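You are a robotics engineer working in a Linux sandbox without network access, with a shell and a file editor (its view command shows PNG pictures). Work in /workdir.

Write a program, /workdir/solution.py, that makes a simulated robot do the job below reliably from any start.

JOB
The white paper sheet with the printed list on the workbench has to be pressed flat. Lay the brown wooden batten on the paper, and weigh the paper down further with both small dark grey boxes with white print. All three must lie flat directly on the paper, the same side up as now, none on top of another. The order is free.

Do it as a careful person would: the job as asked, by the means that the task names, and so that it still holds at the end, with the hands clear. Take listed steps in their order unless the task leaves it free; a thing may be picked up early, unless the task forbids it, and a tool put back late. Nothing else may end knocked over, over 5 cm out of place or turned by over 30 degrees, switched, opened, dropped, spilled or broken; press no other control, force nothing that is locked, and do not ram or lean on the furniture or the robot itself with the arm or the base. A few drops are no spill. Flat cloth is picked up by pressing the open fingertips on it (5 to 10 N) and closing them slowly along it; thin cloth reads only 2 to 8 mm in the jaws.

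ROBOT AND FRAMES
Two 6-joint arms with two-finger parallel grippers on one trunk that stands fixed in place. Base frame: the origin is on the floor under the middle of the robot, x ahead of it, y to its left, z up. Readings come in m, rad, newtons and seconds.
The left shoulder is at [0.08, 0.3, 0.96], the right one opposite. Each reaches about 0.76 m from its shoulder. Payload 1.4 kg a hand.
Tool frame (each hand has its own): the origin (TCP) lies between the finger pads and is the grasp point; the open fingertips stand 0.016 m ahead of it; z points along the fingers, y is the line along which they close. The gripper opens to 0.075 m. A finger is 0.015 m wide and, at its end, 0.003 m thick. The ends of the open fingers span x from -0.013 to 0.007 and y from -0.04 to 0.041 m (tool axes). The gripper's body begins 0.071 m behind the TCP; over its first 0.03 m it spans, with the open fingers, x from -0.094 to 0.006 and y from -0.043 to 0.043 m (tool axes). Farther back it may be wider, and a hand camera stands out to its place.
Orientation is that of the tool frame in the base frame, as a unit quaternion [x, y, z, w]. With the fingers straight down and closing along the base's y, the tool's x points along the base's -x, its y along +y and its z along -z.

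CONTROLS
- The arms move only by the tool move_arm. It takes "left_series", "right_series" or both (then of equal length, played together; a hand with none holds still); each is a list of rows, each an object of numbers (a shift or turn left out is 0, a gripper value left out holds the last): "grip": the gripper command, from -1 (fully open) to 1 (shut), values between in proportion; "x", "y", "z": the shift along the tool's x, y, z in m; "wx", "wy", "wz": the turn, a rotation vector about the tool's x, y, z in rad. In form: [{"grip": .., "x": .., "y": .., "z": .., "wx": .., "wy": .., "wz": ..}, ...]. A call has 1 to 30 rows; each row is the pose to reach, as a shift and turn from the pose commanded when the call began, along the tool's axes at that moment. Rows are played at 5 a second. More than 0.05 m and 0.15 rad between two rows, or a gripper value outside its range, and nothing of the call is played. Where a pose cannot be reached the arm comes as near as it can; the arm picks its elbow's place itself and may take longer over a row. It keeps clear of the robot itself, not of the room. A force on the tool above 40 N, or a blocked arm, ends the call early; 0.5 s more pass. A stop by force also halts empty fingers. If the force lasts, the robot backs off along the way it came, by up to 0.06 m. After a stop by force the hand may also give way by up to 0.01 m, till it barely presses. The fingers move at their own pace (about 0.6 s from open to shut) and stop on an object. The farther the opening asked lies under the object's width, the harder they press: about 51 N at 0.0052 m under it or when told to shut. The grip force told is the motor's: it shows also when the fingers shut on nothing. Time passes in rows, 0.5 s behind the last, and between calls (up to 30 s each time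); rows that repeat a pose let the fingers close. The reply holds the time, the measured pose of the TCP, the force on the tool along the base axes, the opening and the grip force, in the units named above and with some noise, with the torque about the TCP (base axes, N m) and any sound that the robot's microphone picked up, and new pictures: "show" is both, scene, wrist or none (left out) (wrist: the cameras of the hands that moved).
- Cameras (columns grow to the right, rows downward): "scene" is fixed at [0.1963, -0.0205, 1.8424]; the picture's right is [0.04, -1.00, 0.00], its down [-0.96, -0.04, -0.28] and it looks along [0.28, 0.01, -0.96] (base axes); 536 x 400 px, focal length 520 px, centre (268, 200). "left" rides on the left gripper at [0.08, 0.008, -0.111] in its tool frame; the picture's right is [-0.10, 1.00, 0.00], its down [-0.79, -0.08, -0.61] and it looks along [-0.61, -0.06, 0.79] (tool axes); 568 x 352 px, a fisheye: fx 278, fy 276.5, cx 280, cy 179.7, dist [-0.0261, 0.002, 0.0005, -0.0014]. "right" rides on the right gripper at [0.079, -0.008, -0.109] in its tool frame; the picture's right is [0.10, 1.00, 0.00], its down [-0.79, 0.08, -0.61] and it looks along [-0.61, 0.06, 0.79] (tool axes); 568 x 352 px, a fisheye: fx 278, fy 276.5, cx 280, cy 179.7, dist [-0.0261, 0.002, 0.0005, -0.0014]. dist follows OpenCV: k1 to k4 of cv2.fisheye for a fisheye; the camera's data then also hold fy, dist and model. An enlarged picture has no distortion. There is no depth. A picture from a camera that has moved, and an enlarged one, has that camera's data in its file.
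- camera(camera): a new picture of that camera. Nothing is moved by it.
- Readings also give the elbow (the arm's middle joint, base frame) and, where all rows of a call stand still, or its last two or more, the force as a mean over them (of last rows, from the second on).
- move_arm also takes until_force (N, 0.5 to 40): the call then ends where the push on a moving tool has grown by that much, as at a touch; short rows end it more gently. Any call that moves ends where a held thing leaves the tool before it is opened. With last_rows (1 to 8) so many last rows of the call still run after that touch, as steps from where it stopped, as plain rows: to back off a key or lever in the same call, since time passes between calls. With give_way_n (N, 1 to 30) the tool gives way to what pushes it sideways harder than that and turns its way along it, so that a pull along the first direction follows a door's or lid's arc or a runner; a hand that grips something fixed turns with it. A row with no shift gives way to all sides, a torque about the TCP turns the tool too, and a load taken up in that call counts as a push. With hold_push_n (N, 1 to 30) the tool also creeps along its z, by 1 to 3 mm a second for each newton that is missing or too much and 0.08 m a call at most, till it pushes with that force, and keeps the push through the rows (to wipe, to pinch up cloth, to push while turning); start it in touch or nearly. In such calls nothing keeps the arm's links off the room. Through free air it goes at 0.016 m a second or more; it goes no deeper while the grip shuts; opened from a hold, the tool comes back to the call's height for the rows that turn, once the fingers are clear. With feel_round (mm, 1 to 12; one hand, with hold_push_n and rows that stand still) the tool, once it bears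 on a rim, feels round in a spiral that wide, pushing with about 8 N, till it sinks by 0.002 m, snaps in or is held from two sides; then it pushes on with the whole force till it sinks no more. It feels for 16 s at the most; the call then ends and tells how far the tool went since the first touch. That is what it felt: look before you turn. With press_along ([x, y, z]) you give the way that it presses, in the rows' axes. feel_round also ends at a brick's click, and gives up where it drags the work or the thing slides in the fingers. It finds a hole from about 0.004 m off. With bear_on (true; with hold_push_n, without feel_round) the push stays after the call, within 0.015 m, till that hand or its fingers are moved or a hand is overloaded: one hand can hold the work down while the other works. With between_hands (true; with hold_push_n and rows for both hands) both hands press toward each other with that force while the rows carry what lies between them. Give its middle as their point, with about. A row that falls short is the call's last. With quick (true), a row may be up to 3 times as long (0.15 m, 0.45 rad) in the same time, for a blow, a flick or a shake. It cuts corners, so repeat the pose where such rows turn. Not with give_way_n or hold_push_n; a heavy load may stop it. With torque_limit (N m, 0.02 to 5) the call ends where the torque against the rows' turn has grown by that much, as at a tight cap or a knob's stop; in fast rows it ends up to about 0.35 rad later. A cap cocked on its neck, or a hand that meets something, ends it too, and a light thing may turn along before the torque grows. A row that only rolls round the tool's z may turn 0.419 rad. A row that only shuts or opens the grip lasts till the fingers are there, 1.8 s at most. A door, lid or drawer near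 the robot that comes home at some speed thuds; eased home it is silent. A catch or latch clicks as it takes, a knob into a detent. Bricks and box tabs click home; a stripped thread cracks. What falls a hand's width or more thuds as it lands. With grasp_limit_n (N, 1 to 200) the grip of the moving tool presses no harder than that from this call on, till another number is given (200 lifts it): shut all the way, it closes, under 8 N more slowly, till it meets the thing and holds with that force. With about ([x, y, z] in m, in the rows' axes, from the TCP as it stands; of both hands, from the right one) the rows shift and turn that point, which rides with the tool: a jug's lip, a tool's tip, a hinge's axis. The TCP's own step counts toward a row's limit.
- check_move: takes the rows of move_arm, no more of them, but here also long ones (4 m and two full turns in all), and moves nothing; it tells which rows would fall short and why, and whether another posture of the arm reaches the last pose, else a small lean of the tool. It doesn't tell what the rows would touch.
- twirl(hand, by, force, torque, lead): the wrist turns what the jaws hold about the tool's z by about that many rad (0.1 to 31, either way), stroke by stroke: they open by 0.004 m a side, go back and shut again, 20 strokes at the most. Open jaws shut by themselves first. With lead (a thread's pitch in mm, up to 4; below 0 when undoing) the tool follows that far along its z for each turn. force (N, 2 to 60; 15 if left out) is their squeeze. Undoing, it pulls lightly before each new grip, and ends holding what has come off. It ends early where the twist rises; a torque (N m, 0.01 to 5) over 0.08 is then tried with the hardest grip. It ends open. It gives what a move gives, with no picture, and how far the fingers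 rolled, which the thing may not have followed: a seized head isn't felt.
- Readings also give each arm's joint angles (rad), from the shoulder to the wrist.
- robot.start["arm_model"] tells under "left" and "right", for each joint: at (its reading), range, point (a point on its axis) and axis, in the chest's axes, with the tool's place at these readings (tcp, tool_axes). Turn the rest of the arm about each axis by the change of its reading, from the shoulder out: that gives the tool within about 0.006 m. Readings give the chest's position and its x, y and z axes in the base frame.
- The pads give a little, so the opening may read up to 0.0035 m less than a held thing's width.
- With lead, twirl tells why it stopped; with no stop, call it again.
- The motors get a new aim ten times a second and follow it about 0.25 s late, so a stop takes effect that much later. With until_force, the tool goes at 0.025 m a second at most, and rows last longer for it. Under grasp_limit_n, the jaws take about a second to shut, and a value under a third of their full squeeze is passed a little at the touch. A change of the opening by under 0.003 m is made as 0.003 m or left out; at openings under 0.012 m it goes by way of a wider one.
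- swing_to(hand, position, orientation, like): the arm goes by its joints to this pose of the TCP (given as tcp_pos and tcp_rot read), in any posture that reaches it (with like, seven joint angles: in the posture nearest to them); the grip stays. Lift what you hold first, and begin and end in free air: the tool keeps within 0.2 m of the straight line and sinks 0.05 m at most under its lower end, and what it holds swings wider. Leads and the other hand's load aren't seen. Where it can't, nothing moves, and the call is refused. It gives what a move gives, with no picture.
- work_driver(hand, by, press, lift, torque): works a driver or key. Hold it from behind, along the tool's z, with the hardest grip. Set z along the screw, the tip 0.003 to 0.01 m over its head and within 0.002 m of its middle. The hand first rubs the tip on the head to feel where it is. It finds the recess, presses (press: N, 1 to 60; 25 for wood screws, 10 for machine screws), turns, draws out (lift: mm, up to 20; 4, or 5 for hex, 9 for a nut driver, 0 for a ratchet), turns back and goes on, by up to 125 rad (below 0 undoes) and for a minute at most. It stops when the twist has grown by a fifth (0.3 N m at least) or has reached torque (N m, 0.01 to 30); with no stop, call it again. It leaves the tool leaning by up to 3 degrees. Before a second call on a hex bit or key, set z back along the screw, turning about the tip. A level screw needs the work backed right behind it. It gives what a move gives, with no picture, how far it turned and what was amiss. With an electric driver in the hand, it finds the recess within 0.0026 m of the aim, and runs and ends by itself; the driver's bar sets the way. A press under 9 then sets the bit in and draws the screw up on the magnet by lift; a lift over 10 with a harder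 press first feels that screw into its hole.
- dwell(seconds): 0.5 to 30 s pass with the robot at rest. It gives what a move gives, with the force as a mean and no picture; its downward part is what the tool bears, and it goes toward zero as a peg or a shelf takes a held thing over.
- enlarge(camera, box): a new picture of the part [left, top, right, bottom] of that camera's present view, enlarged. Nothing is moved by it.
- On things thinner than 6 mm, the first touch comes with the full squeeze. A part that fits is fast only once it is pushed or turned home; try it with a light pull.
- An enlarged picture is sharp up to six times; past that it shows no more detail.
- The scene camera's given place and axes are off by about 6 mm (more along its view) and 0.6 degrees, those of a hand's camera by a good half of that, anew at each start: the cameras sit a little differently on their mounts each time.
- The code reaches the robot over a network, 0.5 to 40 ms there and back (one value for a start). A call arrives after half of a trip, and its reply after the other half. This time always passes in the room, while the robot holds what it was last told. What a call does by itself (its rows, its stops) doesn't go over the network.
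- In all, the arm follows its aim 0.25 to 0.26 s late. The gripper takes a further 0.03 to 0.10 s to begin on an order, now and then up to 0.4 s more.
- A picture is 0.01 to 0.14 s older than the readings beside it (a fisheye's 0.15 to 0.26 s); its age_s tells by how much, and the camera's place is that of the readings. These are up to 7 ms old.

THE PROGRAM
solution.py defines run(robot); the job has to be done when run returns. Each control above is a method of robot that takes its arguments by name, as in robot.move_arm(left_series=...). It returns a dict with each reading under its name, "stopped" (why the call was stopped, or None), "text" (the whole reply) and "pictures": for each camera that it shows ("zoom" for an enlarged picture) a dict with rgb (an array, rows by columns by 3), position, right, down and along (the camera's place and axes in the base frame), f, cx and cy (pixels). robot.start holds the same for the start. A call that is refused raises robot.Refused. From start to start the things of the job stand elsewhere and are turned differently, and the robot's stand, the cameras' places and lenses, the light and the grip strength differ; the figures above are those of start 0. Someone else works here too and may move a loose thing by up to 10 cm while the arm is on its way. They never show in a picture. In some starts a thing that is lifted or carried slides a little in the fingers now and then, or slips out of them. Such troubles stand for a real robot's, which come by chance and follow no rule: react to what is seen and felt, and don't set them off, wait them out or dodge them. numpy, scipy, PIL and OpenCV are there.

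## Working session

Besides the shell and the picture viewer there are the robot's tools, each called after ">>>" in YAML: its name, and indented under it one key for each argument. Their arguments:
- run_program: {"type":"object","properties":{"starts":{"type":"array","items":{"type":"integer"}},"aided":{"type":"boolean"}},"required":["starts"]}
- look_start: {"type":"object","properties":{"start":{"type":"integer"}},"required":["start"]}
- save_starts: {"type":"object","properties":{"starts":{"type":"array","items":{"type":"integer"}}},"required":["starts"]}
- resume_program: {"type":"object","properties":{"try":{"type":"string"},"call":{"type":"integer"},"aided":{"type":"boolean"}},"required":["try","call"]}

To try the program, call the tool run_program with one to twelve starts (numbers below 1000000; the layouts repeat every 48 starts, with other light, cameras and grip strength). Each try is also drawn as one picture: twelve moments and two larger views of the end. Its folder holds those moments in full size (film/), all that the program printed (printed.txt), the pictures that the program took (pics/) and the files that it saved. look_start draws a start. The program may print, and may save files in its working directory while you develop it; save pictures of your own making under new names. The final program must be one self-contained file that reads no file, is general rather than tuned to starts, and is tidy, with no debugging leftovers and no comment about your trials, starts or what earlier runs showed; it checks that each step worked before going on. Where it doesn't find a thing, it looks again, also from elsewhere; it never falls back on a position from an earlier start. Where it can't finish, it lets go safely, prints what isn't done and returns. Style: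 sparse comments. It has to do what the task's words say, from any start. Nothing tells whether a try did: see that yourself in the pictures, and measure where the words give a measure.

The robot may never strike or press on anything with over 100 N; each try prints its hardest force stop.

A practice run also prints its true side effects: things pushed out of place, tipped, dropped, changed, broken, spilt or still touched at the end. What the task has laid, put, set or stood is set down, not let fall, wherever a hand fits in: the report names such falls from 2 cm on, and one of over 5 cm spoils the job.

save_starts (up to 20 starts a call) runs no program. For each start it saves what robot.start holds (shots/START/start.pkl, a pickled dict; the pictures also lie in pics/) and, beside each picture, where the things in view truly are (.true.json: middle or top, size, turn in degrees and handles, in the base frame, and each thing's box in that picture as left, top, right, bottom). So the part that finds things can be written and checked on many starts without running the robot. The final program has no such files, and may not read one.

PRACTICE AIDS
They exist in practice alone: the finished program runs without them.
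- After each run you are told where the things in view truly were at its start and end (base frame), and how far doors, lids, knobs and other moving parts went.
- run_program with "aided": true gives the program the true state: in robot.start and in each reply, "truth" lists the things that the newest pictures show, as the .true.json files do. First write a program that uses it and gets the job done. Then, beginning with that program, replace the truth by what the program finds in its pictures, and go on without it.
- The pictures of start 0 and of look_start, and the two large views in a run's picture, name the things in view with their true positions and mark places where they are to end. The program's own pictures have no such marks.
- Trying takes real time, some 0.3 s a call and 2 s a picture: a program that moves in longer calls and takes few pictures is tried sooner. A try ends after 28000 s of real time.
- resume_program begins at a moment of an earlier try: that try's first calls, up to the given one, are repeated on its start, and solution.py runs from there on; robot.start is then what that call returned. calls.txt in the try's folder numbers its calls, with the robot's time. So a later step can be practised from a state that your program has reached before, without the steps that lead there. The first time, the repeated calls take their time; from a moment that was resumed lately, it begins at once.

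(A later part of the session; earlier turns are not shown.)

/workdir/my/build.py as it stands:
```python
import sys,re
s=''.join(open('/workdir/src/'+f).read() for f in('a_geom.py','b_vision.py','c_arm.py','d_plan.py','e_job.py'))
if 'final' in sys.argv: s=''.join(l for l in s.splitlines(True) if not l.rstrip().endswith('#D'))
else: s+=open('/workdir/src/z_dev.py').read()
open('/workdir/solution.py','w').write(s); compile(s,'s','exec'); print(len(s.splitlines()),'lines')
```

```bash
cd /workdir && cat src/d_plan.py
```

```text
# ---------------------------------------------------------------- planning

GRIP_OFFSETS = {"box": (0.0, -0.010, -0.018, -0.027, -0.036, -0.043), "batten": (0.0, -0.03, -0.055, 0.03, 0.055, -0.075, -0.095)}
GRIP_TILTS = np.radians((-12, 3, 15, 25, 33, 39, 45, 50, 55))
LIFT = 0.030
HEIGHTS = (LIFT, 0.048, 0.07)
CLEAR_OF_TOP = 0.036
SKIN = 0.004
STRIDE = 0.0015

# Hold and tools are tool poses in the thing's frame.
Carry = namedtuple("Carry", "arm index hold target final")
Push = namedtuple("Push", "arm index tools after")
Rake = namedtuple("Rake", "arm index tools after carry rest")
# In the tool frame: four edges from tips to roots, points that must not touch, and points best kept over the bench.
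# Leans are the ways to hold it: tilt and roll (degrees), and height over the bench.
Pusher = namedtuple("Pusher", "tips roots untouched borne opening span leans")


def hold_at(kind, flip, tilt, offset):
    """A level grasp across the thing's width, as low as the hand's camera lets it be."""
    height = np.maximum(0.0235, 0.0125 + 0.1 * np.sin(tilt) - 0.111 * np.cos(tilt))
    return about(2, flip) @ pose_of(np.stack([offset, 0 * offset, height - HALF[kind][2]], -1)) @ hand_axes(0, tilt)


def holds_for(kind):
    """All grasps on a thing, and how much each is disliked."""
    flip, tilt, offset = np.array(list(itertools.product((0, np.pi), GRIP_TILTS, GRIP_OFFSETS[kind]))).T
    return hold_at(kind, flip, tilt, offset), 0.3 * (tilt / tilt.max()) ** 6 + 0.3 * (offset / (0.8 * HALF[kind][0] - 0.002)) ** 2


def shut_fingers():
    tips, roots = (np.array([(x, y, z) for x in (0.006, back) for y in (-side, side)])
                   for back, side, z in ((-0.010, 0.002, 0.016), (-0.070, 0.022, -0.055)))
    leans = [(38, 0, 0.009), (48, 0, 0.011), (57, 90, 0.009), (57, -90, 0.009), (68, 90, 0.016), (68, -90, 0.016)]
    return Pusher(tips, roots, np.vstack([*finger_points(0)[:, -10:], HAND_BODY]), np.zeros((0, 3)), 0, 0.045, leans)


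def held_batten():
    hold = hold_at("batten", 0, GRIP_TILTS[-1], GRIP_OFFSETS["batten"][-1])
    corners = apply(inverse(hold), HALF["batten"] * [(1, 1, -1), (1, -1, -1), (-1, -1, -1), (-1, 1, -1)])
    untouched = np.vstack([*finger_points(OPEN), HAND_BODY])
    return Pusher(corners, np.roll(corners, 1, 0), untouched, corners.mean(0)[None], release_opening("batten"), 0.12,
                  [(np.degrees(GRIP_TILTS[-1]), 0, 0)])


def backed_off(tools, height):
    """The tool poses raised by this height and drawn back along the fingers."""
    back = -tools[..., :3, 2] * (1, 1, 0) / np.maximum(-tools[..., 2:3, 2], 0.65)
    return shifted(tools, height * (UP + back))


def rim_of(kind):
    """Points along the lower edges of a thing."""
    a, b, c = HALF[kind]
    along, across = np.linspace(-a, a, int(a / 0.008) + 1), np.linspace(-b, b, int(b / 0.008) + 1)
    return np.array([(x, y, -c) for x in along for y in (-b, b)] + [(x, y, -c) for x in (-a, a) for y in across[1:-1]])


def release_opening(kind):
    return min(OPEN, 2 * HALF[kind][1] + 0.014)


def on_paper(thing, paper):
    beyond = np.abs(apply(inverse(paper.pose), corners_of(thing))[:, :2]).max(0) - HALF["paper"][:2]
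    return beyond[0] < (0.022 if thing.kind == "batten" else 0.002) and beyond[1] < 0.002


def same_place(thing, other):
    return thing.kind == other.kind and distance_to(other.kind, other.pose, corners_of(thing)).max() < 0.005


def due(things, paper):
    """The indices of the things that don't lie on the paper, or not clear of the others."""
    def overlaps(thing):
        rim = apply(thing.pose, rim_of(thing.kind) * (1, 1, 0))
        return any(distance_to(other.kind, other.pose, rim).min() < -0.005 for other in things if other is not thing)

    return [index for index, thing in enumerate(things) if not on_paper(thing, paper) or overlaps(thing)]


def ways(start, turns, end, height):
    """Poses of a thing on ways between two places: straight or bowed, turning early or late."""
    share, rise = np.linspace(0, 1, 25), np.linspace(LIFT, height, 4)
    chord = (end - start)[:3, 3] * (1, 1, 0)
    across = np.cross(UP, chord) / (np.linalg.norm(chord) + 0.01)
    for bow, timing, turn in itertools.product((0, 0.04, -0.04, 0.08, -0.08, 0.14, -0.14), (1, 0.5, 2.5), turns):
        middles = np.r_[start[:2, 3], end[2, 3]] + np.outer(share, chord) + np.outer(bow * np.sin(np.pi * share), across)
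        flat = pose_of(middles) @ about(2, yaw_of(start) + turn * share ** timing)
        yield shifted(flat[np.r_[[0] * 4, :25, [24] * 4]], np.outer(np.r_[rise, [height] * 25, rise[::-1]], UP))


def no_tighter(gaps):
    """Whether the gaps along a way stay open, or as open as at its ends."""
    return gaps.min() >= min(0, gaps[0], gaps[-1]) - 0.001


def pushing_edges(pusher, half, tools):
    """The pusher's edges up to a thing's top, seen from above in its frame (complex numbers)."""
    tips, roots = apply(tools, pusher.tips), apply(tools, pusher.roots)
    share = np.clip((half[2] - tips[..., 2]) / np.maximum((roots - tips)[..., 2], 1e-6), 0.01, 1)
    return tips[..., :2] @ (1, 1j), share * ((roots - tips)[..., :2] @ (1, 1j))


def nearest_contact(half, tips, edges):
    """The point of a rectangle, SKIN under its rim, that is nearest to the edges, and the way from them to it."""
    a, b = half[:2] - SKIN
    corners = np.array([a + 1j * b, a - 1j * b, -a + 1j * b, -a - 1j * b])
    share = np.clip(((corners - tips[..., None]) / edges[..., None]).real, 0, 1)
    on_edge = np.hstack([tips, (tips[..., None] + share * edges[..., None]).reshape(-1, 16)])
    on_rim = on_edge.real.clip(-a, a) + 1j * on_edge.imag.clip(-b, b)
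    nearest = np.arange(len(tips)), np.abs(on_rim - on_edge).argmin(1)
    return on_rim[nearest], (on_rim - on_edge)[nearest] + 1e-12


def pushed(half, tips, edges, way, friction):
    """The shifts and turns (x, y, yaw) that a sliding thing has made after every tenth stride of the edges."""
    middle, yaw, stages, gyration = 0 * way, np.zeros(len(way)), [], (half[:2] ** 2).sum()
    for stride in range(71):
        turn = np.exp(1j * yaw)
        point, gap = nearest_contact(half, (tips + (stride * STRIDE * way - middle)[:, None]) / turn[:, None],
                                     edges / turn[:, None])
        normal = gap / np.abs(gap)
        lever = 1j * (point - SKIN * normal)
        sticking = way / turn - lever * (way / turn * lever.conj()).real / (gyration + np.abs(lever) ** 2)
        force = normal * np.exp(1j * np.angle(sticking / normal).clip(-friction, friction))
        spin = (force * lever.conj()).real / gyration
        amount = np.maximum(SKIN - np.abs(gap), 0) / ((force + spin * lever) / normal).real
        middle, yaw = middle + turn * force * amount, yaw + spin * amount
        if stride % 10 == 0:
            stages.append(np.column_stack([middle.real, middle.imag, yaw]))
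    return np.stack(stages, 1)


def planar(steps):
    return pose_of(steps * (1, 1, 0)) @ about(2, steps[..., 2])


class Planner:
    """Chooses the next move. Efforts under 1 stand for grasps that can be made."""

    def __init__(self, arms, bench, paper, things, setbacks, raking):
        self.arms, self.bench, self.paper, self.things = arms, bench, paper, things
        self.rake_beyond = 0.62 if raking or setbacks > 1 else 0.70
        self.due = due(things, paper)
        self.variety, self.least_gain = 0.2 * max(setbacks - 1, 0), 0.15 - 0.2 * max(setbacks - 1, 0)
        self.random = np.random.default_rng(int(arms[0].reply["time_s"] + arms[1].reply["time_s"]))

    def others(self, index, things=None):
        return [thing for other, thing in enumerate(things or self.things) if other != index]

    def distance(self, poses):
        return np.min([np.linalg.norm((poses[..., :3, 3] - arm.base)[..., :2], axis=-1) for arm in self.arms], axis=0)

    def room(self, points, obstacles):
        gaps = [distance_to(thing.kind, thing.pose, points) for thing in obstacles]
        return np.min([self.bench.clear_of_clutter(points), *gaps], axis=(0, -1))

    def off_paper(self, rims):
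        """How far these outlines keep off the paper, seen from above."""
        return (np.abs(apply(inverse(self.paper.pose), rims)) - HALF["paper"])[..., :2].max(-1).min(-1)

    def hand_room(self, tools, opening, obstacles):
        fingers, body = apply(tools, np.vstack(finger_points(opening))), apply(tools, HAND_BODY)
        return np.min([self.room(fingers, obstacles) - 0.005, self.room(body, obstacles) - 0.008,
                       body[..., 2].min(-1) - BENCH_Z - 0.007], axis=0)

    def efforts(self, arm, kind, poses, obstacles, opening):
        """The effort of each grasp (last axis) on a thing at these poses."""
        holds, dislike = holds_for(kind)
        tools = poses[..., None, :, :] @ holds
        away = backed_off(tools, CLEAR_OF_TOP)
        margin = np.min([arm.slack(stage) for stage in (tools, shifted(tools, UP * LIFT), away)], axis=0)
        near = margin > -0.03
        room = np.minimum(*(self.hand_room(stage[near], opening, obstacles) for stage in (tools, away)))
        margin[near] = np.where(room < 0, np.minimum(margin[near], 0) + np.maximum(room, -0.02), margin[near])
        effort = np.interp(dislike + 15 * (0.03 - margin.clip(0, 0.03)), (0, 0.7, 1.4), (0, 0.7, 0.99))
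        return effort + (margin < 0.003) + 25 * np.maximum(-margin, 0)

    def beyond_grasp(self, thing):
        return min(self.efforts(arm, thing.kind, thing.pose, [], OPEN).min() for arm in self.arms) >= 1

    def far(self, index):
        thing = self.things[index]
        return thing.kind == "box" and self.distance(thing.pose) > self.rake_beyond and self.beyond_grasp(thing)

    def places(self, kind, side, end):
        """Poses on the paper: the batten along one long edge, the boxes in the corners at the other."""
        if kind == "batten":
            u, v, yaw = 0, side * 0.051, np.array([0, np.pi])
        else:
            yaw = np.radians(np.arange(0, 360, 15))
            extent = np.abs(about(2, yaw)[:, :2, :2]) @ HALF[kind][:2]
            u, v = end * (0.090 - extent[:, 0]), -side * (0.068 - extent[:, 1])
        return pose_of(self.paper.pose[:3, 3] * (1, 1, 0)) @ about(2, yaw_of(self.paper.pose)) @ lying(kind, u, v, yaw)

    def placing(self, kind, places, obstacles):
        """The effort by arm, place and grasp."""
        askew = 0.15 * np.abs(np.sin(2 * (yaw_of(places) - yaw_of(self.paper.pose))))
        askew += 9 * (self.room(apply(places, rim_of(kind)), obstacles) < 0.010)
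        return np.array([self.efforts(arm, kind, places, obstacles, release_opening(kind)) + askew[:, None]
                         for arm in self.arms])

    def lanes(self):
        """The spots from which a box can be drawn toward an arm, past the paper and well on the bench."""
        spots, clear = lying("box", *np.mgrid[0.55:0.9:0.005, -0.5:0.5:0.005].reshape(2, -1), 0)[:, None, :3, 3], []
        for arm in self.arms:
            inward = (arm.base - spots) * (1, 1, 0)
            share = np.maximum(1 - 0.6 / np.linalg.norm(inward, axis=-1, keepdims=True), 0)
            lanes = spots + inward * share * np.linspace(0, 1, 8)[:, None]
            clear.append((self.off_paper(lanes) > 0.05) & (self.bench.inside(lanes).min(-1) > 0.06))
        return KDTree(spots[np.any(clear, 0), 0]) if np.any(clear) else None

    def remaining(self, kind, poses, placing, obstacles, lanes=None):
        """Roughly how many more moves it takes before a thing at these poses can be carried to its place."""
        picking = np.array([self.efforts(arm, kind, poses, obstacles, OPEN) for arm in self.arms])
        detour, entry = lanes.query(poses[:, :3, 3]) if lanes else (np.zeros(len(poses)), None)
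        distance = self.distance(pose_of(lanes.data[entry]) if lanes else poses) - HALF[kind][0] + HALF["box"][0]
        least = np.interp(distance, (0.72, 0.75), (0, 5))[:, None]
        drawing = np.interp(distance, (0.64, 0.71, 1.01), (0, 2.8, 30)) + 22 * np.minimum(detour, 0.4)
        picking = np.where(picking < 1, picking, np.maximum(picking, least) + drawing[:, None])
        best = placing.min(1)[:, None]
        direct = np.where(best < 1, picking + 0.5 * best, 99).min((0, 2))
        return np.minimum(direct, picking.min((0, 2)) + 1.3 + 0.5 * best.min()) + 99 * (best.min() >= 1)

    def passes(self, kind, poses, obstacles, offset=0.0):
        """Whether a thing keeps clear along these poses, even if it droops; never over the clutter nor beyond the bench."""
        rim = rim_of(kind)
        rims = apply(poses, rim - np.outer(0.25 * np.maximum(np.abs(rim[:, 0] - offset) - 0.11, 0), UP))
        return (no_tighter(self.room(rims, obstacles) - 0.014) and no_tighter(self.room(rims * (1, 1, 0), []) - 0.01) and
                no_tighter(self.bench.inside(poses[:, :3, 3]) - 0.03))

    def crowding(self, thing, laid, obstacles):
        """What it costs that others lie in the way of a low carry, or of a hand that has to push the thing first."""
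        turn = (yaw_of(laid.pose) - yaw_of(thing.pose) + np.pi / 2) % np.pi - np.pi / 2
        low = any(self.passes(thing.kind, way, obstacles) for way in ways(thing.pose, [turn], laid.pose, LIFT))
        inward = min((arm.base - thing.pose[:3, 3] for arm in self.arms), key=np.linalg.norm) * (1, 1, 0)
        lane = thing.pose[:3, 3] + np.outer(np.linspace(0, 0.35, 12), inward)
        blocking = sum(distance_to(other.kind, other.pose, lane).min() < 0.07 for other in obstacles)
        return 1.5 * (not low) + self.beyond_grasp(thing) * blocking

    def first_steps(self):
        """Which thing to take next and where to, best first, judged by whole orders of laying."""
        indices, steps = range(len(self.things)), {}
        orders = [order for count in indices for order in itertools.permutations(indices, count + 1)
                  if set(self.due) <= set(order)]
        for side, end in itertools.product((-1, 1), repeat=2):
            after = {(): (0, self.things)}
            for order in orders:
                for count, index in enumerate(order):
                    total, things = after[order[:count]]
                    if order[:count + 1] in after:
                        continue
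                    thing, obstacles = things[index], self.others(index, things)
                    places = self.places(thing.kind, side, end * (-1) ** index)
                    placing = self.placing(thing.kind, places, obstacles)
                    laid = Thing(thing.kind, places[placing.min((0, 2)).argmin()])
                    cost = self.remaining(thing.kind, thing.pose[None], placing, obstacles)[0]
                    cost += self.crowding(thing, laid, obstacles) + 1
                    if index not in self.due:
                        cost += 1 if np.linalg.norm((laid.pose - thing.pose)[:2, 3]) > 0.025 else 999
                    after[order[:count + 1]] = (total + cost * (1 - 0.02 * count),
                                                [laid if other == index else things[other] for other in indices])
                key = order[0], side, end * (-1) ** order[0] * (self.things[order[0]].kind == "box")
                steps[key] = min(steps.get(key, 9999), after[order][0])
        log_line("  steps", sorted((round(float(v), 2), k) for k, v in steps.items())[:5]) #D
        ranked = sorted(steps, key=steps.get)
        urgent = [next(step for step in ranked if step[0] == index) for index in self.due if self.far(index)]
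        return urgent + [step for step in ranked if step not in urgent and (step == ranked[0] or step[0] in self.due)]

    def carry_path(self, arm, kind, hold, start, end, obstacles, heights=HEIGHTS):
        """Tool poses that take a lifted thing over the bench, as low as the way allows; None if there are none."""
        turn = (yaw_of(end) - yaw_of(start) + np.pi) % (2 * np.pi) - np.pi
        for height in heights:
            for way in ways(start, (turn, turn - 2 * np.pi * np.sign(turn)), end, height):
                tools = arm.drawn_in(way @ hold)
                if (arm.slack(tools).min() > -0.002 and np.abs(np.diff(arm.solve(tools)[0], axis=0)).max() < 0.7 and
                        self.passes(kind, tools @ inverse(hold), obstacles, hold[0, 3]) and
                        no_tighter(self.hand_room(tools, 2 * HALF[kind][1], obstacles) - 0.004)):
                    return tools
        return None

    def best_carry(self, index, targets, costs, final):
        """The lowest and cheapest carry that has a free way; costs go by arm, target and grasp."""
        thing, holds = self.things[index], holds_for(self.things[index].kind)[0]
        ranks = np.argsort(costs + self.variety * self.random.random(costs.shape), axis=None)[:16]
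        for height, rank in itertools.product(HEIGHTS[:2], ranks):
            arm, target, hold = np.unravel_index(rank, costs.shape)
            if costs[arm, target, hold] < 50 and self.carry_path(self.arms[arm], thing.kind, holds[hold], thing.pose,
                                                                 targets[target], self.others(index), [height]) is not None:
                return costs[arm, target, hold], Carry(self.arms[arm], index, holds[hold], targets[target], final)
        return np.inf, None

    def free_spots(self, kind, obstacles, count):
        spots = lying(kind, *self.random.uniform((0.36, -0.3, -np.pi), (0.74, 0.3, np.pi), (6 * count, 3)).T)
        rims = apply(spots, rim_of(kind))
        return spots[(self.bench.inside(rims).min(1) > 0.012) & (self.room(rims, obstacles) > 0.02)][:count]

    def best_relay(self, index, picking, placing):
        """A carry to a free spot from where the thing is easier to take on."""
        kind, obstacles = self.things[index].kind, self.others(index)
        spots = self.free_spots(kind, obstacles, 500)
        setting = np.array([self.efforts(arm, kind, spots, obstacles, release_opening(kind)) for arm in self.arms])
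        costs = np.where((setting < 1) & (picking < 1), 0.5 * (setting + picking), 99)
        left = self.remaining(kind, np.vstack([self.things[index].pose[None], spots]), placing, obstacles)
        costs += (np.where(left[0] - left[1:] > self.least_gain, left[1:], 99) + 0.6 +
                  0.3 * (self.off_paper(apply(spots, rim_of(kind))) < 0.01) +
                  np.linalg.norm((spots - self.things[index].pose)[:, :2, 3], axis=1))[:, None]
        return self.best_carry(index, spots, costs, False) if len(spots) else (np.inf, None)

    def push_starts(self, arm, thing, pusher, count=40000):
        """Random tool poses, in a thing's frame, with the pusher just beside it."""
        half = HALF[thing.kind]
        tilt, roll, height = self.random.choice(pusher.leans, count).T
        heading = np.arctan2(*(thing.pose[:3, 3] - arm.base)[1::-1]) + self.random.uniform(-1, 1, count)
        axes = hand_axes(heading - yaw_of(thing.pose), np.radians(tilt), np.radians(roll))
        tips = apply(axes, pusher.tips)
        spot = self.random.uniform(-1, 1, (count, 3)) * (half + pusher.span) - tips.mean(1)
        spot[:, 2] = height - half[2] - tips[..., 2].min(1)
        tools = shifted(axes, spot)
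        gap = np.abs(nearest_contact(half, *pushing_edges(pusher, half, tools))[1]) - SKIN
        return tools[(gap > 0.008) & (gap < 0.015) & (arm.slack(thing.pose @ tools) > 0.001)][:1500]

    def pushes(self, arm, index, placing, pusher, obstacles):
        """The pushes that help, with their costs, best first."""
        thing = self.things[index]
        half, rim = HALF[thing.kind], rim_of(thing.kind)
        tools = np.repeat(self.push_starts(arm, thing, pusher), 4, 0)
        if not len(tools):
            return
        tips, edges = pushing_edges(pusher, half, tools)
        gap = nearest_contact(half, tips, edges)[1]
        way = gap / np.abs(gap) * np.exp(1j * self.random.uniform(-0.9, 0.9, len(tools)))
        stages = np.array([pushed(half, tips + miss * way[:, None], edges, way, friction)
                           for miss, friction in ((0, 0.2), (0.004j, 0.07), (-0.004j, 0.07))])
        lengths = 10 * STRIDE * np.arange(stages.shape[2])
        tools = shifted(tools[:, None], lengths[:, None] * np.column_stack([way.real, way.imag, 0 * way.real])[:, None])

        grid = np.array([0.008, 0.008, 0.12])
        cells, lookup = np.unique(np.rint(stages / grid).reshape(-1, 3), axis=0, return_inverse=True)
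        lookup, poses = lookup.reshape(stages.shape[:3]), thing.pose @ planar(cells * grid)
        rims = apply(poses, rim)
        gaps = np.array([self.room(rims, obstacles) - 0.012, self.bench.inside(poses[:, :3, 3]) - 0.045,
                         self.off_paper(rims) - 0.008])
        free = (gaps >= np.minimum(gaps[:, lookup[0, 0, 0], None], 0) - 0.001).all(0)
        slack = np.minimum.accumulate(arm.slack(thing.pose @ tools), 1)
        possible = np.logical_and.accumulate(free[lookup].all(0), 1) & (slack > 0.001)
        values, needed = np.full(len(cells), 99.0), np.unique(lookup[:, possible])
        lanes = self.lanes() if self.far(index) else None
        for part in np.array_split(needed, 1 + len(needed) // 200):
            values[part] = self.remaining(thing.kind, poses[part], placing, obstacles, lanes)
        left = values[lookup].mean(0)
        felt = np.linalg.norm(stages[0] * (1, 1, 0.07), axis=-1) > 0.012
        costs = np.where(possible & felt & (left[:, :1] - left > self.least_gain), left, np.inf)
        costs += 0.7 + 3 * lengths + 0.3 * (1 + tools[..., 2, 2]) + 12 * np.maximum(0.025 - slack, 0)
        costs += 0.6 * (self.bench.inside(apply(thing.pose @ tools[:, :1], pusher.borne)) < 0.02).any(-1)
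        costs += self.variety * self.random.random((len(costs), 1))
        for rank in np.argsort(costs, axis=None)[:600]:
            option, last = np.unravel_index(rank, costs.shape)
            path, moved = tools[option, :last + 1], planar(stages[0, option, :last + 1])
            stops = thing.pose @ np.vstack([path, backed_off(path[[0, -1]], CLEAR_OF_TOP)])
            sides = apply(stops, np.vstack(np.linspace(pusher.tips, pusher.roots, 12)))
            room = min(self.hand_room(stops, pusher.opening, obstacles).min(), self.room(sides, obstacles).min() - 0.006,
                       distance_to(thing.kind, moved, apply(path, pusher.untouched)).min() - 0.002)
            if costs[option, last] < 50 and room > 0:
                log_push(thing.pose @ moved[-1], tips[option], edges[option], way[option], last, costs[option, last]) #D
                yield costs[option, last], Push(arm, index, path[[0, -1]], thing.pose @ moved[-1])

    def resting_tool(self, push, hold):
        """The tool pose that lays the batten by after a sweep: at hand, and out of the box's way. None if there is none."""
        box, others = self.things[push.index], self.others(push.index)[:-1]
        start, obstacles = box.pose @ push.tools[0] @ inverse(hold), [*others, box, Thing("box", push.after)]
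        spots = self.free_spots("batten", obstacles, 6000)
        spots = spots[push.arm.slack(shifted(spots @ hold, UP * LIFT)) > 0.008]
        lane = push.after[:3, 3] - np.outer((0, 0.06, 0.12), (1, 0, 0))
        rims = apply(spots, rim_of("batten"))
        costs = (8 * np.maximum(0.17 - distance_to("batten", spots, lane).min(1), 0) +
                 0.3 * (self.off_paper(rims) < 0.01) + 30 * np.maximum(0.04 - self.bench.inside(rims).min(1), 0) +
                 15 * np.maximum(0.04 - push.arm.slack(spots @ hold), 0) +
                 3 * np.linalg.norm((spots - start)[:, :2, 3], axis=1))
        for spot in spots[np.argsort(costs)[:30]]:
            tool = spot @ hold
            if (self.hand_room(np.array([tool, backed_off(tool, CLEAR_OF_TOP)]), OPEN, obstacles).min() > 0.005 and
                    self.carry_path(push.arm, "batten", hold, start, spot, obstacles, [LIFT]) is not None):
                return tool
        return None

    def best_rake(self, arm, index, placing):
        """A sweep of the batten that draws a far box nearer, or the move that brings the batten to hand for it."""
        batten, holds = len(self.things) - 1, holds_for("batten")[0]
        ends, obstacles = [len(holds) // 2 - 1, len(holds) - 1], self.others(batten)
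        picking = self.efforts(arm, "batten", self.things[batten].pose, obstacles, OPEN)[ends]
        costs = np.full((len(self.arms), len(ends), len(holds)), 99.0)
        costs[self.arms.index(arm), (0, 1), ends] = np.where(picking < 1, picking, 99)
        pushes = self.pushes(arm, index, placing, held_batten(), self.others(index)[:-1])
        for cost, push in itertools.islice(pushes, 0, 40, 8):
            rest = self.resting_tool(push, holds[-1])
            if rest is None:
                continue
            _, carry = self.best_carry(batten, self.things[index].pose @ push.tools[0] @ inverse(holds[ends]), costs, True)
            if carry:
                return cost + 0.6, Rake(*push, carry, rest @ inverse(carry.hold))
            places = rest @ inverse(holds[ends])
            move = self.best_move(batten, places, self.placing("batten", places, obstacles))
            if move:
                return cost + 1.2, move
        return np.inf, None

    def best_move(self, index, places, placing):
        """The carry to one of the places, or else the move that prepares it best, or None."""
        thing, obstacles = self.things[index], self.others(index)
        picking = np.array([self.efforts(arm, thing.kind, thing.pose[None], obstacles, OPEN) for arm in self.arms])
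        _, move = self.best_carry(index, places, np.where((picking < 1) & (placing < 1), picking + placing, 99), True)
        if move:
            return move
        options = [self.best_relay(index, picking, placing)] if picking.min() < 1 else []
        if picking.min() >= 1 or self.off_paper(apply(thing.pose, rim_of(thing.kind))) > 0:
            for arm in self.arms:
                options += itertools.islice(self.pushes(arm, index, placing, shut_fingers(), obstacles), 1)
                if self.far(index) and self.things[-1].kind == "batten":
                    options.append(self.best_rake(arm, index, placing))
        log_line("  prep", index, [(round(float(o[0]), 2), o[1] and type(o[1]).__name__[:2] + o[1].arm.side[0]) for o in options]) #D
        return min(options, key=lambda option: option[0], default=(np.inf, None))[1]

    def next_move(self):
        for index, side, end in self.first_steps()[:6]:
            kind = self.things[index].kind
            places = self.places(kind, side, end)
            move = self.best_move(index, places, self.placing(kind, places, self.others(index)))
            if move:
                return move
        return None
```

```bash
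cd /workdir && cat src/e_job.py
```

```text
# ---------------------------------------------------------------- the job

WANTED = {"box": 2, "batten": 1, "paper": 1}
WEIGHT = {"box": 2.0, "batten": 1.3}
MOST_MOVES = 30


class Job:
    def __init__(self, robot):
        self.robot = robot
        self.arms = [Arm(robot, side) for side in ("left", "right")]
        self.bench, self.paper, self.things = None, None, []
        self.held = None
        self.setbacks, self.raking = 0, False

    def planner(self):
        return Planner(self.arms, self.bench, self.paper, self.things, self.setbacks, self.raking)

    def enlarged(self, view, things):
        pixels = view.project(np.vstack([corners_of(thing) for thing in things]))
        low = np.maximum(pixels.min(0) - 12, 0)
        high = np.minimum(pixels.max(0) + 12, view.usable.shape[::-1])
        return View(self.robot.enlarge(camera="scene", box=[int(edge) for edge in (*low, *high)])["pictures"]["zoom"])

    def lookout(self, arm, target):
        """Takes the hand to where its camera sees the bench around the target."""
        toward = target[:2] - arm.base[:2]
        heading, distance = np.arctan2(toward[1], toward[0]), np.linalg.norm(toward)
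        spot = arm.base[:2] + toward / distance * np.clip(distance - 0.07, 0.33, 0.45)
        arm.follow(pose_of((*spot, BENCH_Z + 0.12)) @ hand_axes(heading, 0.35), 0.03)
        return arm.view()

    def views(self):
        """Pictures of the bench, from ever more places."""
        for aside in (0.0, 0.12):
            if aside:
                for arm in self.arms:
                    arm.park(aside)
            view = View(self.robot.camera(camera="scene")["pictures"]["scene"])
            self.bench = Bench(view)
            yield view
        for arm, across in itertools.product(self.arms, (0.2, -0.1)):
            view = self.lookout(arm, np.array([0.6, arm.sign * across]))
            arm.park()
            yield view

    def survey(self):
        found = []

        def missing(kind):
            return WANTED[kind] - sum(thing.kind == kind for thing in found)

        def solids():
            return [thing for thing in found if thing.kind != "paper"]

        def confirm(view, guesses):
            if guesses and view.dist is None:
                view = self.enlarged(view, [guess for guess, _ in guesses])
            for guess, likeness in guesses:
                taken = any(distance_to(thing.kind, thing.pose, guess.pose[None, :3, 3]) < 0 for thing in solids())
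                if missing(guess.kind) and (guess.kind == "paper" or not taken):
                    thing, share = fit_lying(view, guess, solids())
                    log_line("   fit", guess.kind, round(float(likeness), 2), round(share, 2)) #D
                    if share + min(likeness, 0.5) > 0.75:
                        found.append(thing)
            log_survey(self, view, found) #D

        for view in self.views():
            guesses = [guess for kind, count in (("box", 3), ("batten", 1)) if missing(kind)
                       for guess in likely_places(view, self.bench, kind, count)]
            confirm(view, guesses + [(self.paper, 0.05)] * bool(self.paper and missing("paper")))
            if missing("paper"):
                confirm(view, likely_places(view, self.bench, "paper", 1, solids()))
            if not any(map(missing, WANTED)):
                break
        self.bench.map_clutter(found)
        self.paper = next((thing for thing in found if thing.kind == "paper"), None)
        self.things = [thing for kind in ("box", "batten") for thing in found if thing.kind == kind]

    def look(self, arm, wanted, view=None):
        """Corrects the hand's pose and the things' from the hand camera; wanted (an index, -1 the paper) must be there."""
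        everything = [*self.things, self.paper]
        lying_ones = [index for index in range(len(everything)) if not self.held or index != self.held[0]]
        share = 0.22 if self.setbacks else 0.32
        good, fit, seen = arm.locate(view or arm.view(), [everything[index] for index in lying_ones],
                                     self.held[1:] if self.held else (), share + 0.05)
        if wanted is not None:
            slot = lying_ones.index(wanted % len(everything))
            if fit.seen[slot] > 15 and (not good or fit.matched[slot] < share * fit.seen[slot] + 3):
                raise Retry(f"the {everything[wanted].kind} is not where it was")
        if good:
            for index, thing in zip(lying_ones, seen):
                everything[index] = thing
            *self.things, self.paper = everything

    def take_bearings(self, arm):
        arm.error_cov = ARM_ERROR.copy()
        self.look(arm, None, self.lookout(arm, self.paper.pose[:3, 3]))
        arm.park()

    def approach(self, arm, index, tool, opening):
        """Brings the hand just over a tool pose at a thing, looking whether the thing is there."""
        arm.follow(backed_off(self.things[index].pose @ tool, 0.07), 0.03, opening)
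        self.look(arm, index)
        for _ in range(3):
            arm.go(backed_off(self.things[index].pose @ tool, CLEAR_OF_TOP), 0.01)
            self.look(arm, index)
            over = arm.drawn_in(backed_off(self.things[index].pose @ tool, CLEAR_OF_TOP))
            if np.linalg.norm(step_between(over, arm.pose())[:2]) < 0.005:
                break

    def pick(self, arm, index, hold):
        self.approach(arm, index, hold, OPEN)
        kind, pose = self.things[index]
        if arm.slack(pose @ hold) < -0.002:
            raise Retry(f"the {kind} is out of reach")
        arm.go(pose @ hold, 0.006)
        arm.settle(pose @ hold)
        log_line("  at grasp", (inverse(pose @ hold) @ arm.pose())[:3, 3] * 1000, "z", (arm.pose() - pose @ hold)[2, 3] * 1000) #D
        in_hand = inverse(arm.pose()) @ pose
        in_hand[1, 3] = 0
        arm.set_grip(0, kind)
        if abs(arm.opening() - 2 * HALF[kind][1]) > 0.006:
            raise Retry(f"the fingers missed the {kind}")
        self.held = index, Thing(kind, in_hand)
        arm.go(shifted(arm.pose(), UP * LIFT), 0.006, push=WEIGHT[kind] * UP)

    def holding(self, arm):
        return bool(self.held) and arm.opening() > 2 * HALF[self.held[1].kind][1] - 0.008

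    def check_hold(self, arm, wanted=None):
        """Looks how the thing sits in the fingers now; returns the hold."""
        index, held = self.held
        view = arm.view()
        if not self.holding(arm):
            raise Retry(f"the {held.kind} slipped out")
        self.look(arm, wanted, view)
        self.held = index, arm.find_in_hand(view, held, self.things[:index] + self.things[index + 1:])
        return inverse(self.held[1].pose)

    def resting_tool(self, arm, target, planned):
        """The tool pose that has the held thing resting at the target, as level as the arm can hold it."""
        kind, pose = self.held[1]
        for share in (0, 0.33, 0.67, 1):
            tool = target @ inverse(pose)
            tool = nudged(tool, step_between(tool, target @ planned) * np.repeat((0, share), 3))
            corners = corners_of(Thing(kind, tool @ pose))
            tool = shifted(tool, np.r_[target[:2, 3] - corners[:, :2].mean(0), BENCH_Z + 0.001 - corners[:, 2].min()])
            if arm.slack(tool) > -0.002 and apply(tool, HAND_BODY)[:, 2].min() > BENCH_Z + 0.008:
                break
        return tool

    def set_down(self, arm, tool):
        arm.go(shifted(tool, -0.002 * UP), 0.004, touching=True)
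        arm.follow(shifted(tool, -0.002 * UP), push=np.zeros(3), touching=True)
        log_line("  down", step_between(tool, arm.pose())[:3] * 1000) #D
        arm.set_grip(release_opening(self.held[1].kind))
        self.held = None
        arm.go(backed_off(arm.pose(), CLEAR_OF_TOP + 0.006), 0.007, touching=True)

    def carry(self, move, beside=None):
        """Takes a thing to just over its target, which goes by the paper or by the thing beside it; returns the tool pose there."""
        def anchor():
            return self.paper.pose if beside is None else self.things[beside].pose

        arm, index, planned, target, final = move
        kind, target = self.things[index].kind, inverse(anchor()) @ target
        self.pick(arm, index, planned)
        hold = self.check_hold(arm)
        start, planner = arm.pose() @ inverse(hold), self.planner()
        for way in (hold, planned):
            path = planner.carry_path(arm, kind, way, start, anchor() @ target, planner.others(index))
            if path is not None:
                break
        else:
            raise Retry("there is no way to the place")
        log_line("  carry height", (path[:, 2, 3].max() - path[0, 2, 3] + LIFT) * 1000) #D
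        arm.follow(path, 0.015)
        for height in (0.012, 0.008, 0.008):
            self.check_hold(arm, -1 if final and beside is None else beside)
            tool = self.resting_tool(arm, anchor() @ target, planned)
            miss = step_between(tool, arm.pose())
            log_line("  over place", miss[:3] * 1000, np.degrees(miss[3:])) #D
            if np.linalg.norm(miss[:2]) < 0.004 and miss[2] < 0.016:
                break
            arm.go(shifted(tool, UP * height), 0.006)
        return tool

    def sweep(self, arm, start, index, tools):
        """Pushes from the start pose, a little farther than the soft joints lag, and returns the pose just clear again."""
        way = self.things[index].pose[:3, :3] @ (tools[1] - tools[0])[:3, 3]
        lag = 0.006 * way / np.linalg.norm(way)
        if min(arm.slack(start), arm.slack(shifted(start, way))) < -0.006:
            raise Retry(f"the {self.things[index].kind} is out of reach")
        arm.go(start, 0.006)
        arm.settle(start)
        log_line("  at start", step_between(start, arm.pose())[:3] * 1000) #D
        arm.follow(line(start, shifted(start, way + lag)), 0.004, touching=True)
        log_line("  at end", step_between(shifted(start, way), arm.pose())[:3] * 1000); DEV["pushed"] = start, arm.pose() #D
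        clear = shifted(start, way - 1.5 * lag)
        arm.follow(clear, 0.007, touching=True)
        return clear

    def make(self, move):
        arm = move.arm
        if isinstance(move, Carry):
            self.set_down(arm, self.carry(move))
        elif isinstance(move, Rake):
            start = shifted(self.carry(move.carry, move.index), 0.005 * UP)
            self.things[move.carry.index] = Thing("batten", move.rest)
            self.sweep(arm, start, move.index, move.tools)
            self.things[move.index] = Thing("box", move.after)
            arm.go(start, 0.012)
        else:
            self.approach(arm, move.index, move.tools[0], 0)
            clear = self.sweep(arm, self.things[move.index].pose @ move.tools[0], move.index, move.tools)
            arm.follow(line(clear, backed_off(clear, CLEAR_OF_TOP)), 0.007)

    def withdraw(self, arm):
        """Puts back whatever the hand still holds and takes the hand off the bench."""
        if self.held:
            arm.set_grip(0, self.held[1].kind)
        if self.holding(arm):
            index, held = self.held
            hold, origin, planner = inverse(held.pose), self.things[index].pose, self.planner()
            if np.linalg.norm((origin @ hold - arm.pose())[:2, 3]) > 0.02:
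                path = planner.carry_path(arm, held.kind, hold, arm.pose() @ held.pose, origin, planner.others(index))
                if path is None:
                    path = shifted(np.array([arm.pose(), *line(arm.pose(), origin @ hold, 10)]), 0.05 * UP)
                arm.follow(path, 0.015, push=WEIGHT[held.kind] * UP)
            self.set_down(arm, origin @ hold)
        self.held = None
        if 0.02 < arm.opening() and arm.reply[f"{arm.side}_grip_force"] > 1:
            arm.set_grip(min(OPEN, arm.opening() + 0.014))
        height = arm.pose()[2, 3] - BENCH_Z
        if height < 0.085:
            arm.go(backed_off(arm.pose(), 0.09 - height), 0.012, push=np.zeros(3))
        arm.park()

    def attempt(self, step, *arguments):
        """Whether a step worked. No error may end the program while a hand holds something."""
        try:
            return step(*arguments) is not False
        except Exception as reason:
            print(f"Trying anew: {reason}")
            log_line("RETRY", reason, "" if isinstance(reason, Retry) else "BUG " + __import__("traceback").format_exc()) #D
            return False

    def undone(self):
        if not self.paper:
            return ["the paper was not found"]
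        return [f"a {self.things[index].kind} does not lie on the paper" for index in due(self.things, self.paper)] + \
               [f"a {kind} was not found" for kind in ("box", "batten")
                for _ in range(WANTED[kind] - sum(thing.kind == kind for thing in self.things))]

    def begin(self):
        for arm in self.arms:
            arm.send(line(arm.aim, shifted(arm.aim, 0.1 * UP)), OPEN)
            arm.park()
        self.survey()
        for arm in self.arms if self.paper else ():
            self.take_bearings(arm)

    def advance(self):
        """Makes one move and tells whether the bench shows it."""
        move = self.paper and due(self.things, self.paper) and self.planner().next_move()
        if not move:
            self.attempt(self.survey)
            return False
        log_plan(self, move) #D
        before = self.things[move.index]
        self.raking |= isinstance(move, Rake)
        made = self.attempt(self.make, move)
        any(self.attempt(self.withdraw, move.arm) for _ in range(3))
        self.attempt(self.survey)
        log_result(self, move, before) #D
        if not made and self.setbacks and self.paper:
            self.attempt(self.take_bearings, move.arm)
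        return made and not any(same_place(before, thing) for thing in self.things)

    def work(self):
        self.attempt(self.begin)
        for _ in range(MOST_MOVES):
            if not self.undone() or self.setbacks > 5:
                break
            self.setbacks = 0 if self.attempt(self.advance) else self.setbacks + 1


def run(robot):
    robot = log_start(robot) #D
    job = Job(robot)
    job.work()
    undone = job.undone()
    print(f"Not done: {'; '.join(undone)}." if undone else "The batten and both boxes lie on the paper.")
```

```bash
cd /workdir && cp -r src my/src_v5 && python3 my/build.py final && awk 'length>120{print FILENAME":"FNR": "length": "$0}' src/[a-e]*.py | grep -v '#D$'; cat my/ed.py; cat my/chk.py; cat my/two.sh; python3 -c "import pyflakes" 
```

```text
1352 lines
src/b_vision.py:284: 124:         printed = np.minimum(zone_mean(light, yaw, PRINT_HALF, -0.008, 0), zone_mean(light, yaw, PRINT_HALF, -0.02, -0.008))
src/c_arm.py:125: 126:             aims.extend(line(aims[-1], pose, 1 + int(max(np.linalg.norm(step[:3]) / 0.045, np.linalg.norm(step[3:]) / 0.14))))
src/c_arm.py:140: 122:         """Goes through the poses, pace (m) a row, leading each joint by its friction and by the push (N), which stays."""
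src/c_arm.py:225: 121:             self.error, self.error_cov, self.last_seen = error + fit.x[:count], fit.cov[:count, :count], self.read_pose()
src/c_arm.py:234: 123:                           spread(0.005, 0.001, 0.005, 0.015, 0.05, 0.015), [other.kind for other in others]).run((7, 4, 2))
src/d_plan.py:5: 130: GRIP_OFFSETS = {"box": (0.0, -0.010, -0.018, -0.027, -0.036, -0.043), "batten": (0.0, -0.03, -0.055, 0.03, 0.055, -0.075, -0.095)}
src/d_plan.py:31: 130:     return hold_at(kind, flip, tilt, offset), 0.3 * (tilt / tilt.max()) ** 6 + 0.3 * (offset / (0.8 * HALF[kind][0] - 0.002)) ** 2
src/d_plan.py:90: 121:         middles = np.r_[start[:2, 3], end[2, 3]] + np.outer(share, chord) + np.outer(bow * np.sin(np.pi * share), across)
src/d_plan.py:229: 124:         """Whether a thing keeps clear along these poses, even if it droops; never over the clutter nor beyond the bench."""
src/d_plan.py:232: 121:         return (no_tighter(self.room(rims, obstacles) - 0.014) and no_tighter(self.room(rims * (1, 1, 0), []) - 0.01) and
src/d_plan.py:292: 124:                                                                  targets[target], self.others(index), [height]) is not None:
src/d_plan.py:365: 121:             room = min(self.hand_room(stops, pusher.opening, obstacles).min(), self.room(sides, obstacles).min() - 0.006,
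src/d_plan.py:372: 124:         """The tool pose that lays the batten by after a sweep: at hand, and out of the box's way. None if there is none."""
src/d_plan.py:402: 123:             _, carry = self.best_carry(batten, self.things[index].pose @ push.tools[0] @ inverse(holds[ends]), costs, True)
src/e_job.py:83: 123:         """Corrects the hand's pose and the things' from the hand camera; wanted (an index, -1 the paper) must be there."""
src/e_job.py:164: 132:         """Takes a thing to just over its target, which goes by the paper or by the thing beside it; returns the tool pose there."""
src/e_job.py:192: 123:         """Pushes from the start pose, a little farther than the soft joints lag, and returns the pose just clear again."""
def sub(f,a,b,n=1):
    s=open(f).read(); assert s.count(a)>=1,(f,a); open(f,'w').write(s.replace(a,b) if n==0 else s.replace(a,b,n))
def cut(f,a,b,new):
    s=open(f).read(); i=s.index(a); j=s.index(b,i) if b else len(s); open(f,'w').write(s[:i]+new+s[j:])
G,V,A,P,J,Z=('/workdir/src/'+f for f in('a_geom.py','b_vision.py','c_arm.py','d_plan.py','e_job.py','z_dev.py'))
"""Margins of the true end poses. usage: chk.py run folders (aided), or chk.py - with the report's end lines on stdin."""
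import sys,re,pickle,numpy as np,cv2
H={'box':(.04,.029),'ten':(.11,.019)}
def corners(k,c,yaw):
    a=np.radians(yaw); R=np.array([[np.cos(a),-np.sin(a)],[np.sin(a),np.cos(a)]])
    return np.array([(1,1),(1,-1),(-1,-1),(-1,1)])*H[k]@R.T+c[:2]
def gap(A,B):
    f=lambda A,B:min(-cv2.pointPolygonTest(np.float32(B*1000),tuple(map(float,p*1000)),True) for p in A)
    return min(f(A,B),f(B,A))
def report(tag,pc,things):
    pc=np.array(pc)[:,:2]; m=pc.mean(0); u=(pc[2]-pc[1]+pc[3]-pc[0])/2; v=(pc[1]-pc[0]+pc[2]-pc[3])/2
    if np.linalg.norm(u)<np.linalg.norm(v): u,v=v,u
    half=np.array([np.linalg.norm(u),np.linalg.norm(v)])/2; R=np.array([u,v])/(2*half[:,None])
    C=[corners(k,np.array(c),y) for k,c,y in things]; out=[]; ok=len(things)==3
    for (k,c,y),cs in zip(things,C):
        mg=(half-np.abs((cs-m)@R.T).max(0))*1000; out.append(f"{k} in by {mg[0]:.0f},{mg[1]:.0f} z{c[2]*1000:.0f}")
        ok&=mg[1]>-2 and mg[0]>(-22 if k=='ten' else -2) and abs(c[2]-(.895 if k=='ten' else .897))<.0021
    g=[gap(C[i],C[j]) for i in range(len(C)) for j in range(i)]
    print(tag,'OK ' if ok and min(g)>0 else 'BAD','; '.join(out),'gaps',[round(x) for x in g])
if sys.argv[1]=='-':
    for l in sys.stdin:
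        if 'middle' not in l: continue
        pc=eval(re.search(r'corners (\[\[.*?\]\])',l).group(1))
        th=[(n[-3:],eval(c),float(y)) for n,c,y in re.findall(r'(batten|box) middle (\[.*?\]), turned (-?[\d.]+)',l)]
        report(l.split()[0],pc,th)
else:
    for d in sys.argv[1:]:
        tr=[r for n,r in pickle.load(open(d+'/log.pkl','rb'))[0] if n=='camera'][-1]['truth']
        p=[t for t in tr if t['name'].endswith('list')][0]; pc=[v for k,v in p.items() if 'corner' in k][0]
        report(d,pc,[(t['name'][-3:],t['centre'],t['yaw']) for t in tr if t['name'][-3:] in H])
#!/bin/bash
# usage: two.sh "a b" "c d"
(OMP_NUM_THREADS=1 python3 t_plan.py p0.png $1 > p0.txt &  OMP_NUM_THREADS=1 python3 t_plan.py p1.png $2 > p1.txt; wait); cut -c1-170 p0.txt p1.txt
python3 - <<'F'
import cv2,numpy as np
a=np.vstack([cv2.imread(f)[:270,:640] for f in('p0.png','p1.png')]); cv2.imwrite('t.png',cv2.resize(a,None,fx=2,fy=2,interpolation=cv2.INTER_NEAREST))
FTraceback (most recent call last):
  File "<string>", line 1, in <module>
    import pyflakes
ModuleNotFoundError: No module named 'pyflakes'
```

```bash
cd /workdir && ls runs | tail -20; cat my/hs.sh; cat my/brief.sh; my/hs.sh runs/025_*
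```

```text
023_start36
023_start39
023_start45
023_start87
023_start93
024_start12
024_start36
024_start39
024_start45
024_start60
024_start84
024_start93
025_start108
025_start132
025_start135
025_start141
025_start189
025_start55
025_start60
025_start72
#!/bin/bash
for d in "$@"; do echo "== $d: $(grep "PLAN\|RETRY\|carry height" $d/dbg.txt | awk '/carry height/{h=int($3); next} /RETRY/{printf "[%s %s %s] ", $(NF>9?9:NF-2), $(NF>9?10:NF-1), $(NF>9?11:NF); next} {printf "%s%s ", substr($3,1,2) ($0~/batten/?"t":"x"), (h>40?"^" h:""); h=0}')"; grep -c BUG $d/dbg.txt | grep -v '^0'; done
#!/bin/bash
for d in "$@"; do echo "== $d"; grep "PLAN\|RETRY" $d/dbg.txt | sed 's/; the commanded.*//' | cut -c1-${W:-150}; done
== runs/025_start108: PUx REt [where it was] CAt CAt RAx REt RAx PUx RAx PUx PUx PUx CAx REt REx CAt^48 CAx 
== runs/025_start132: PUx [where it was] REt REt [where it was] RAx^48 PUx CAt RAx RAx RAx CAx CAt CAx 
== runs/025_start135: RAx PUx PUx CAt CAx PUx REx CAx 
== runs/025_start141: PUx CAt [where it was] RAx [where it was] RAx RAx REt RAx RAx REt [where it was] CAt CAt CAx CAx 
== runs/025_start189: [where it was] PUx PUx REt [held thing left] CAt CAt RAx [held thing left] RAx RAx CAt CAx CAx 
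== runs/025_start55: [held thing left] CAt CAt PUx CAx PUx CAx^48 
== runs/025_start60: [held thing left] REt REt CAt [held thing left] CAt CAt RAx RAx REt RAx PUx PUx RAx CAx REt CAt^48 REx CAx 
== runs/025_start72: CAx [where it was] CAx CAx PUt REt CAt 
```

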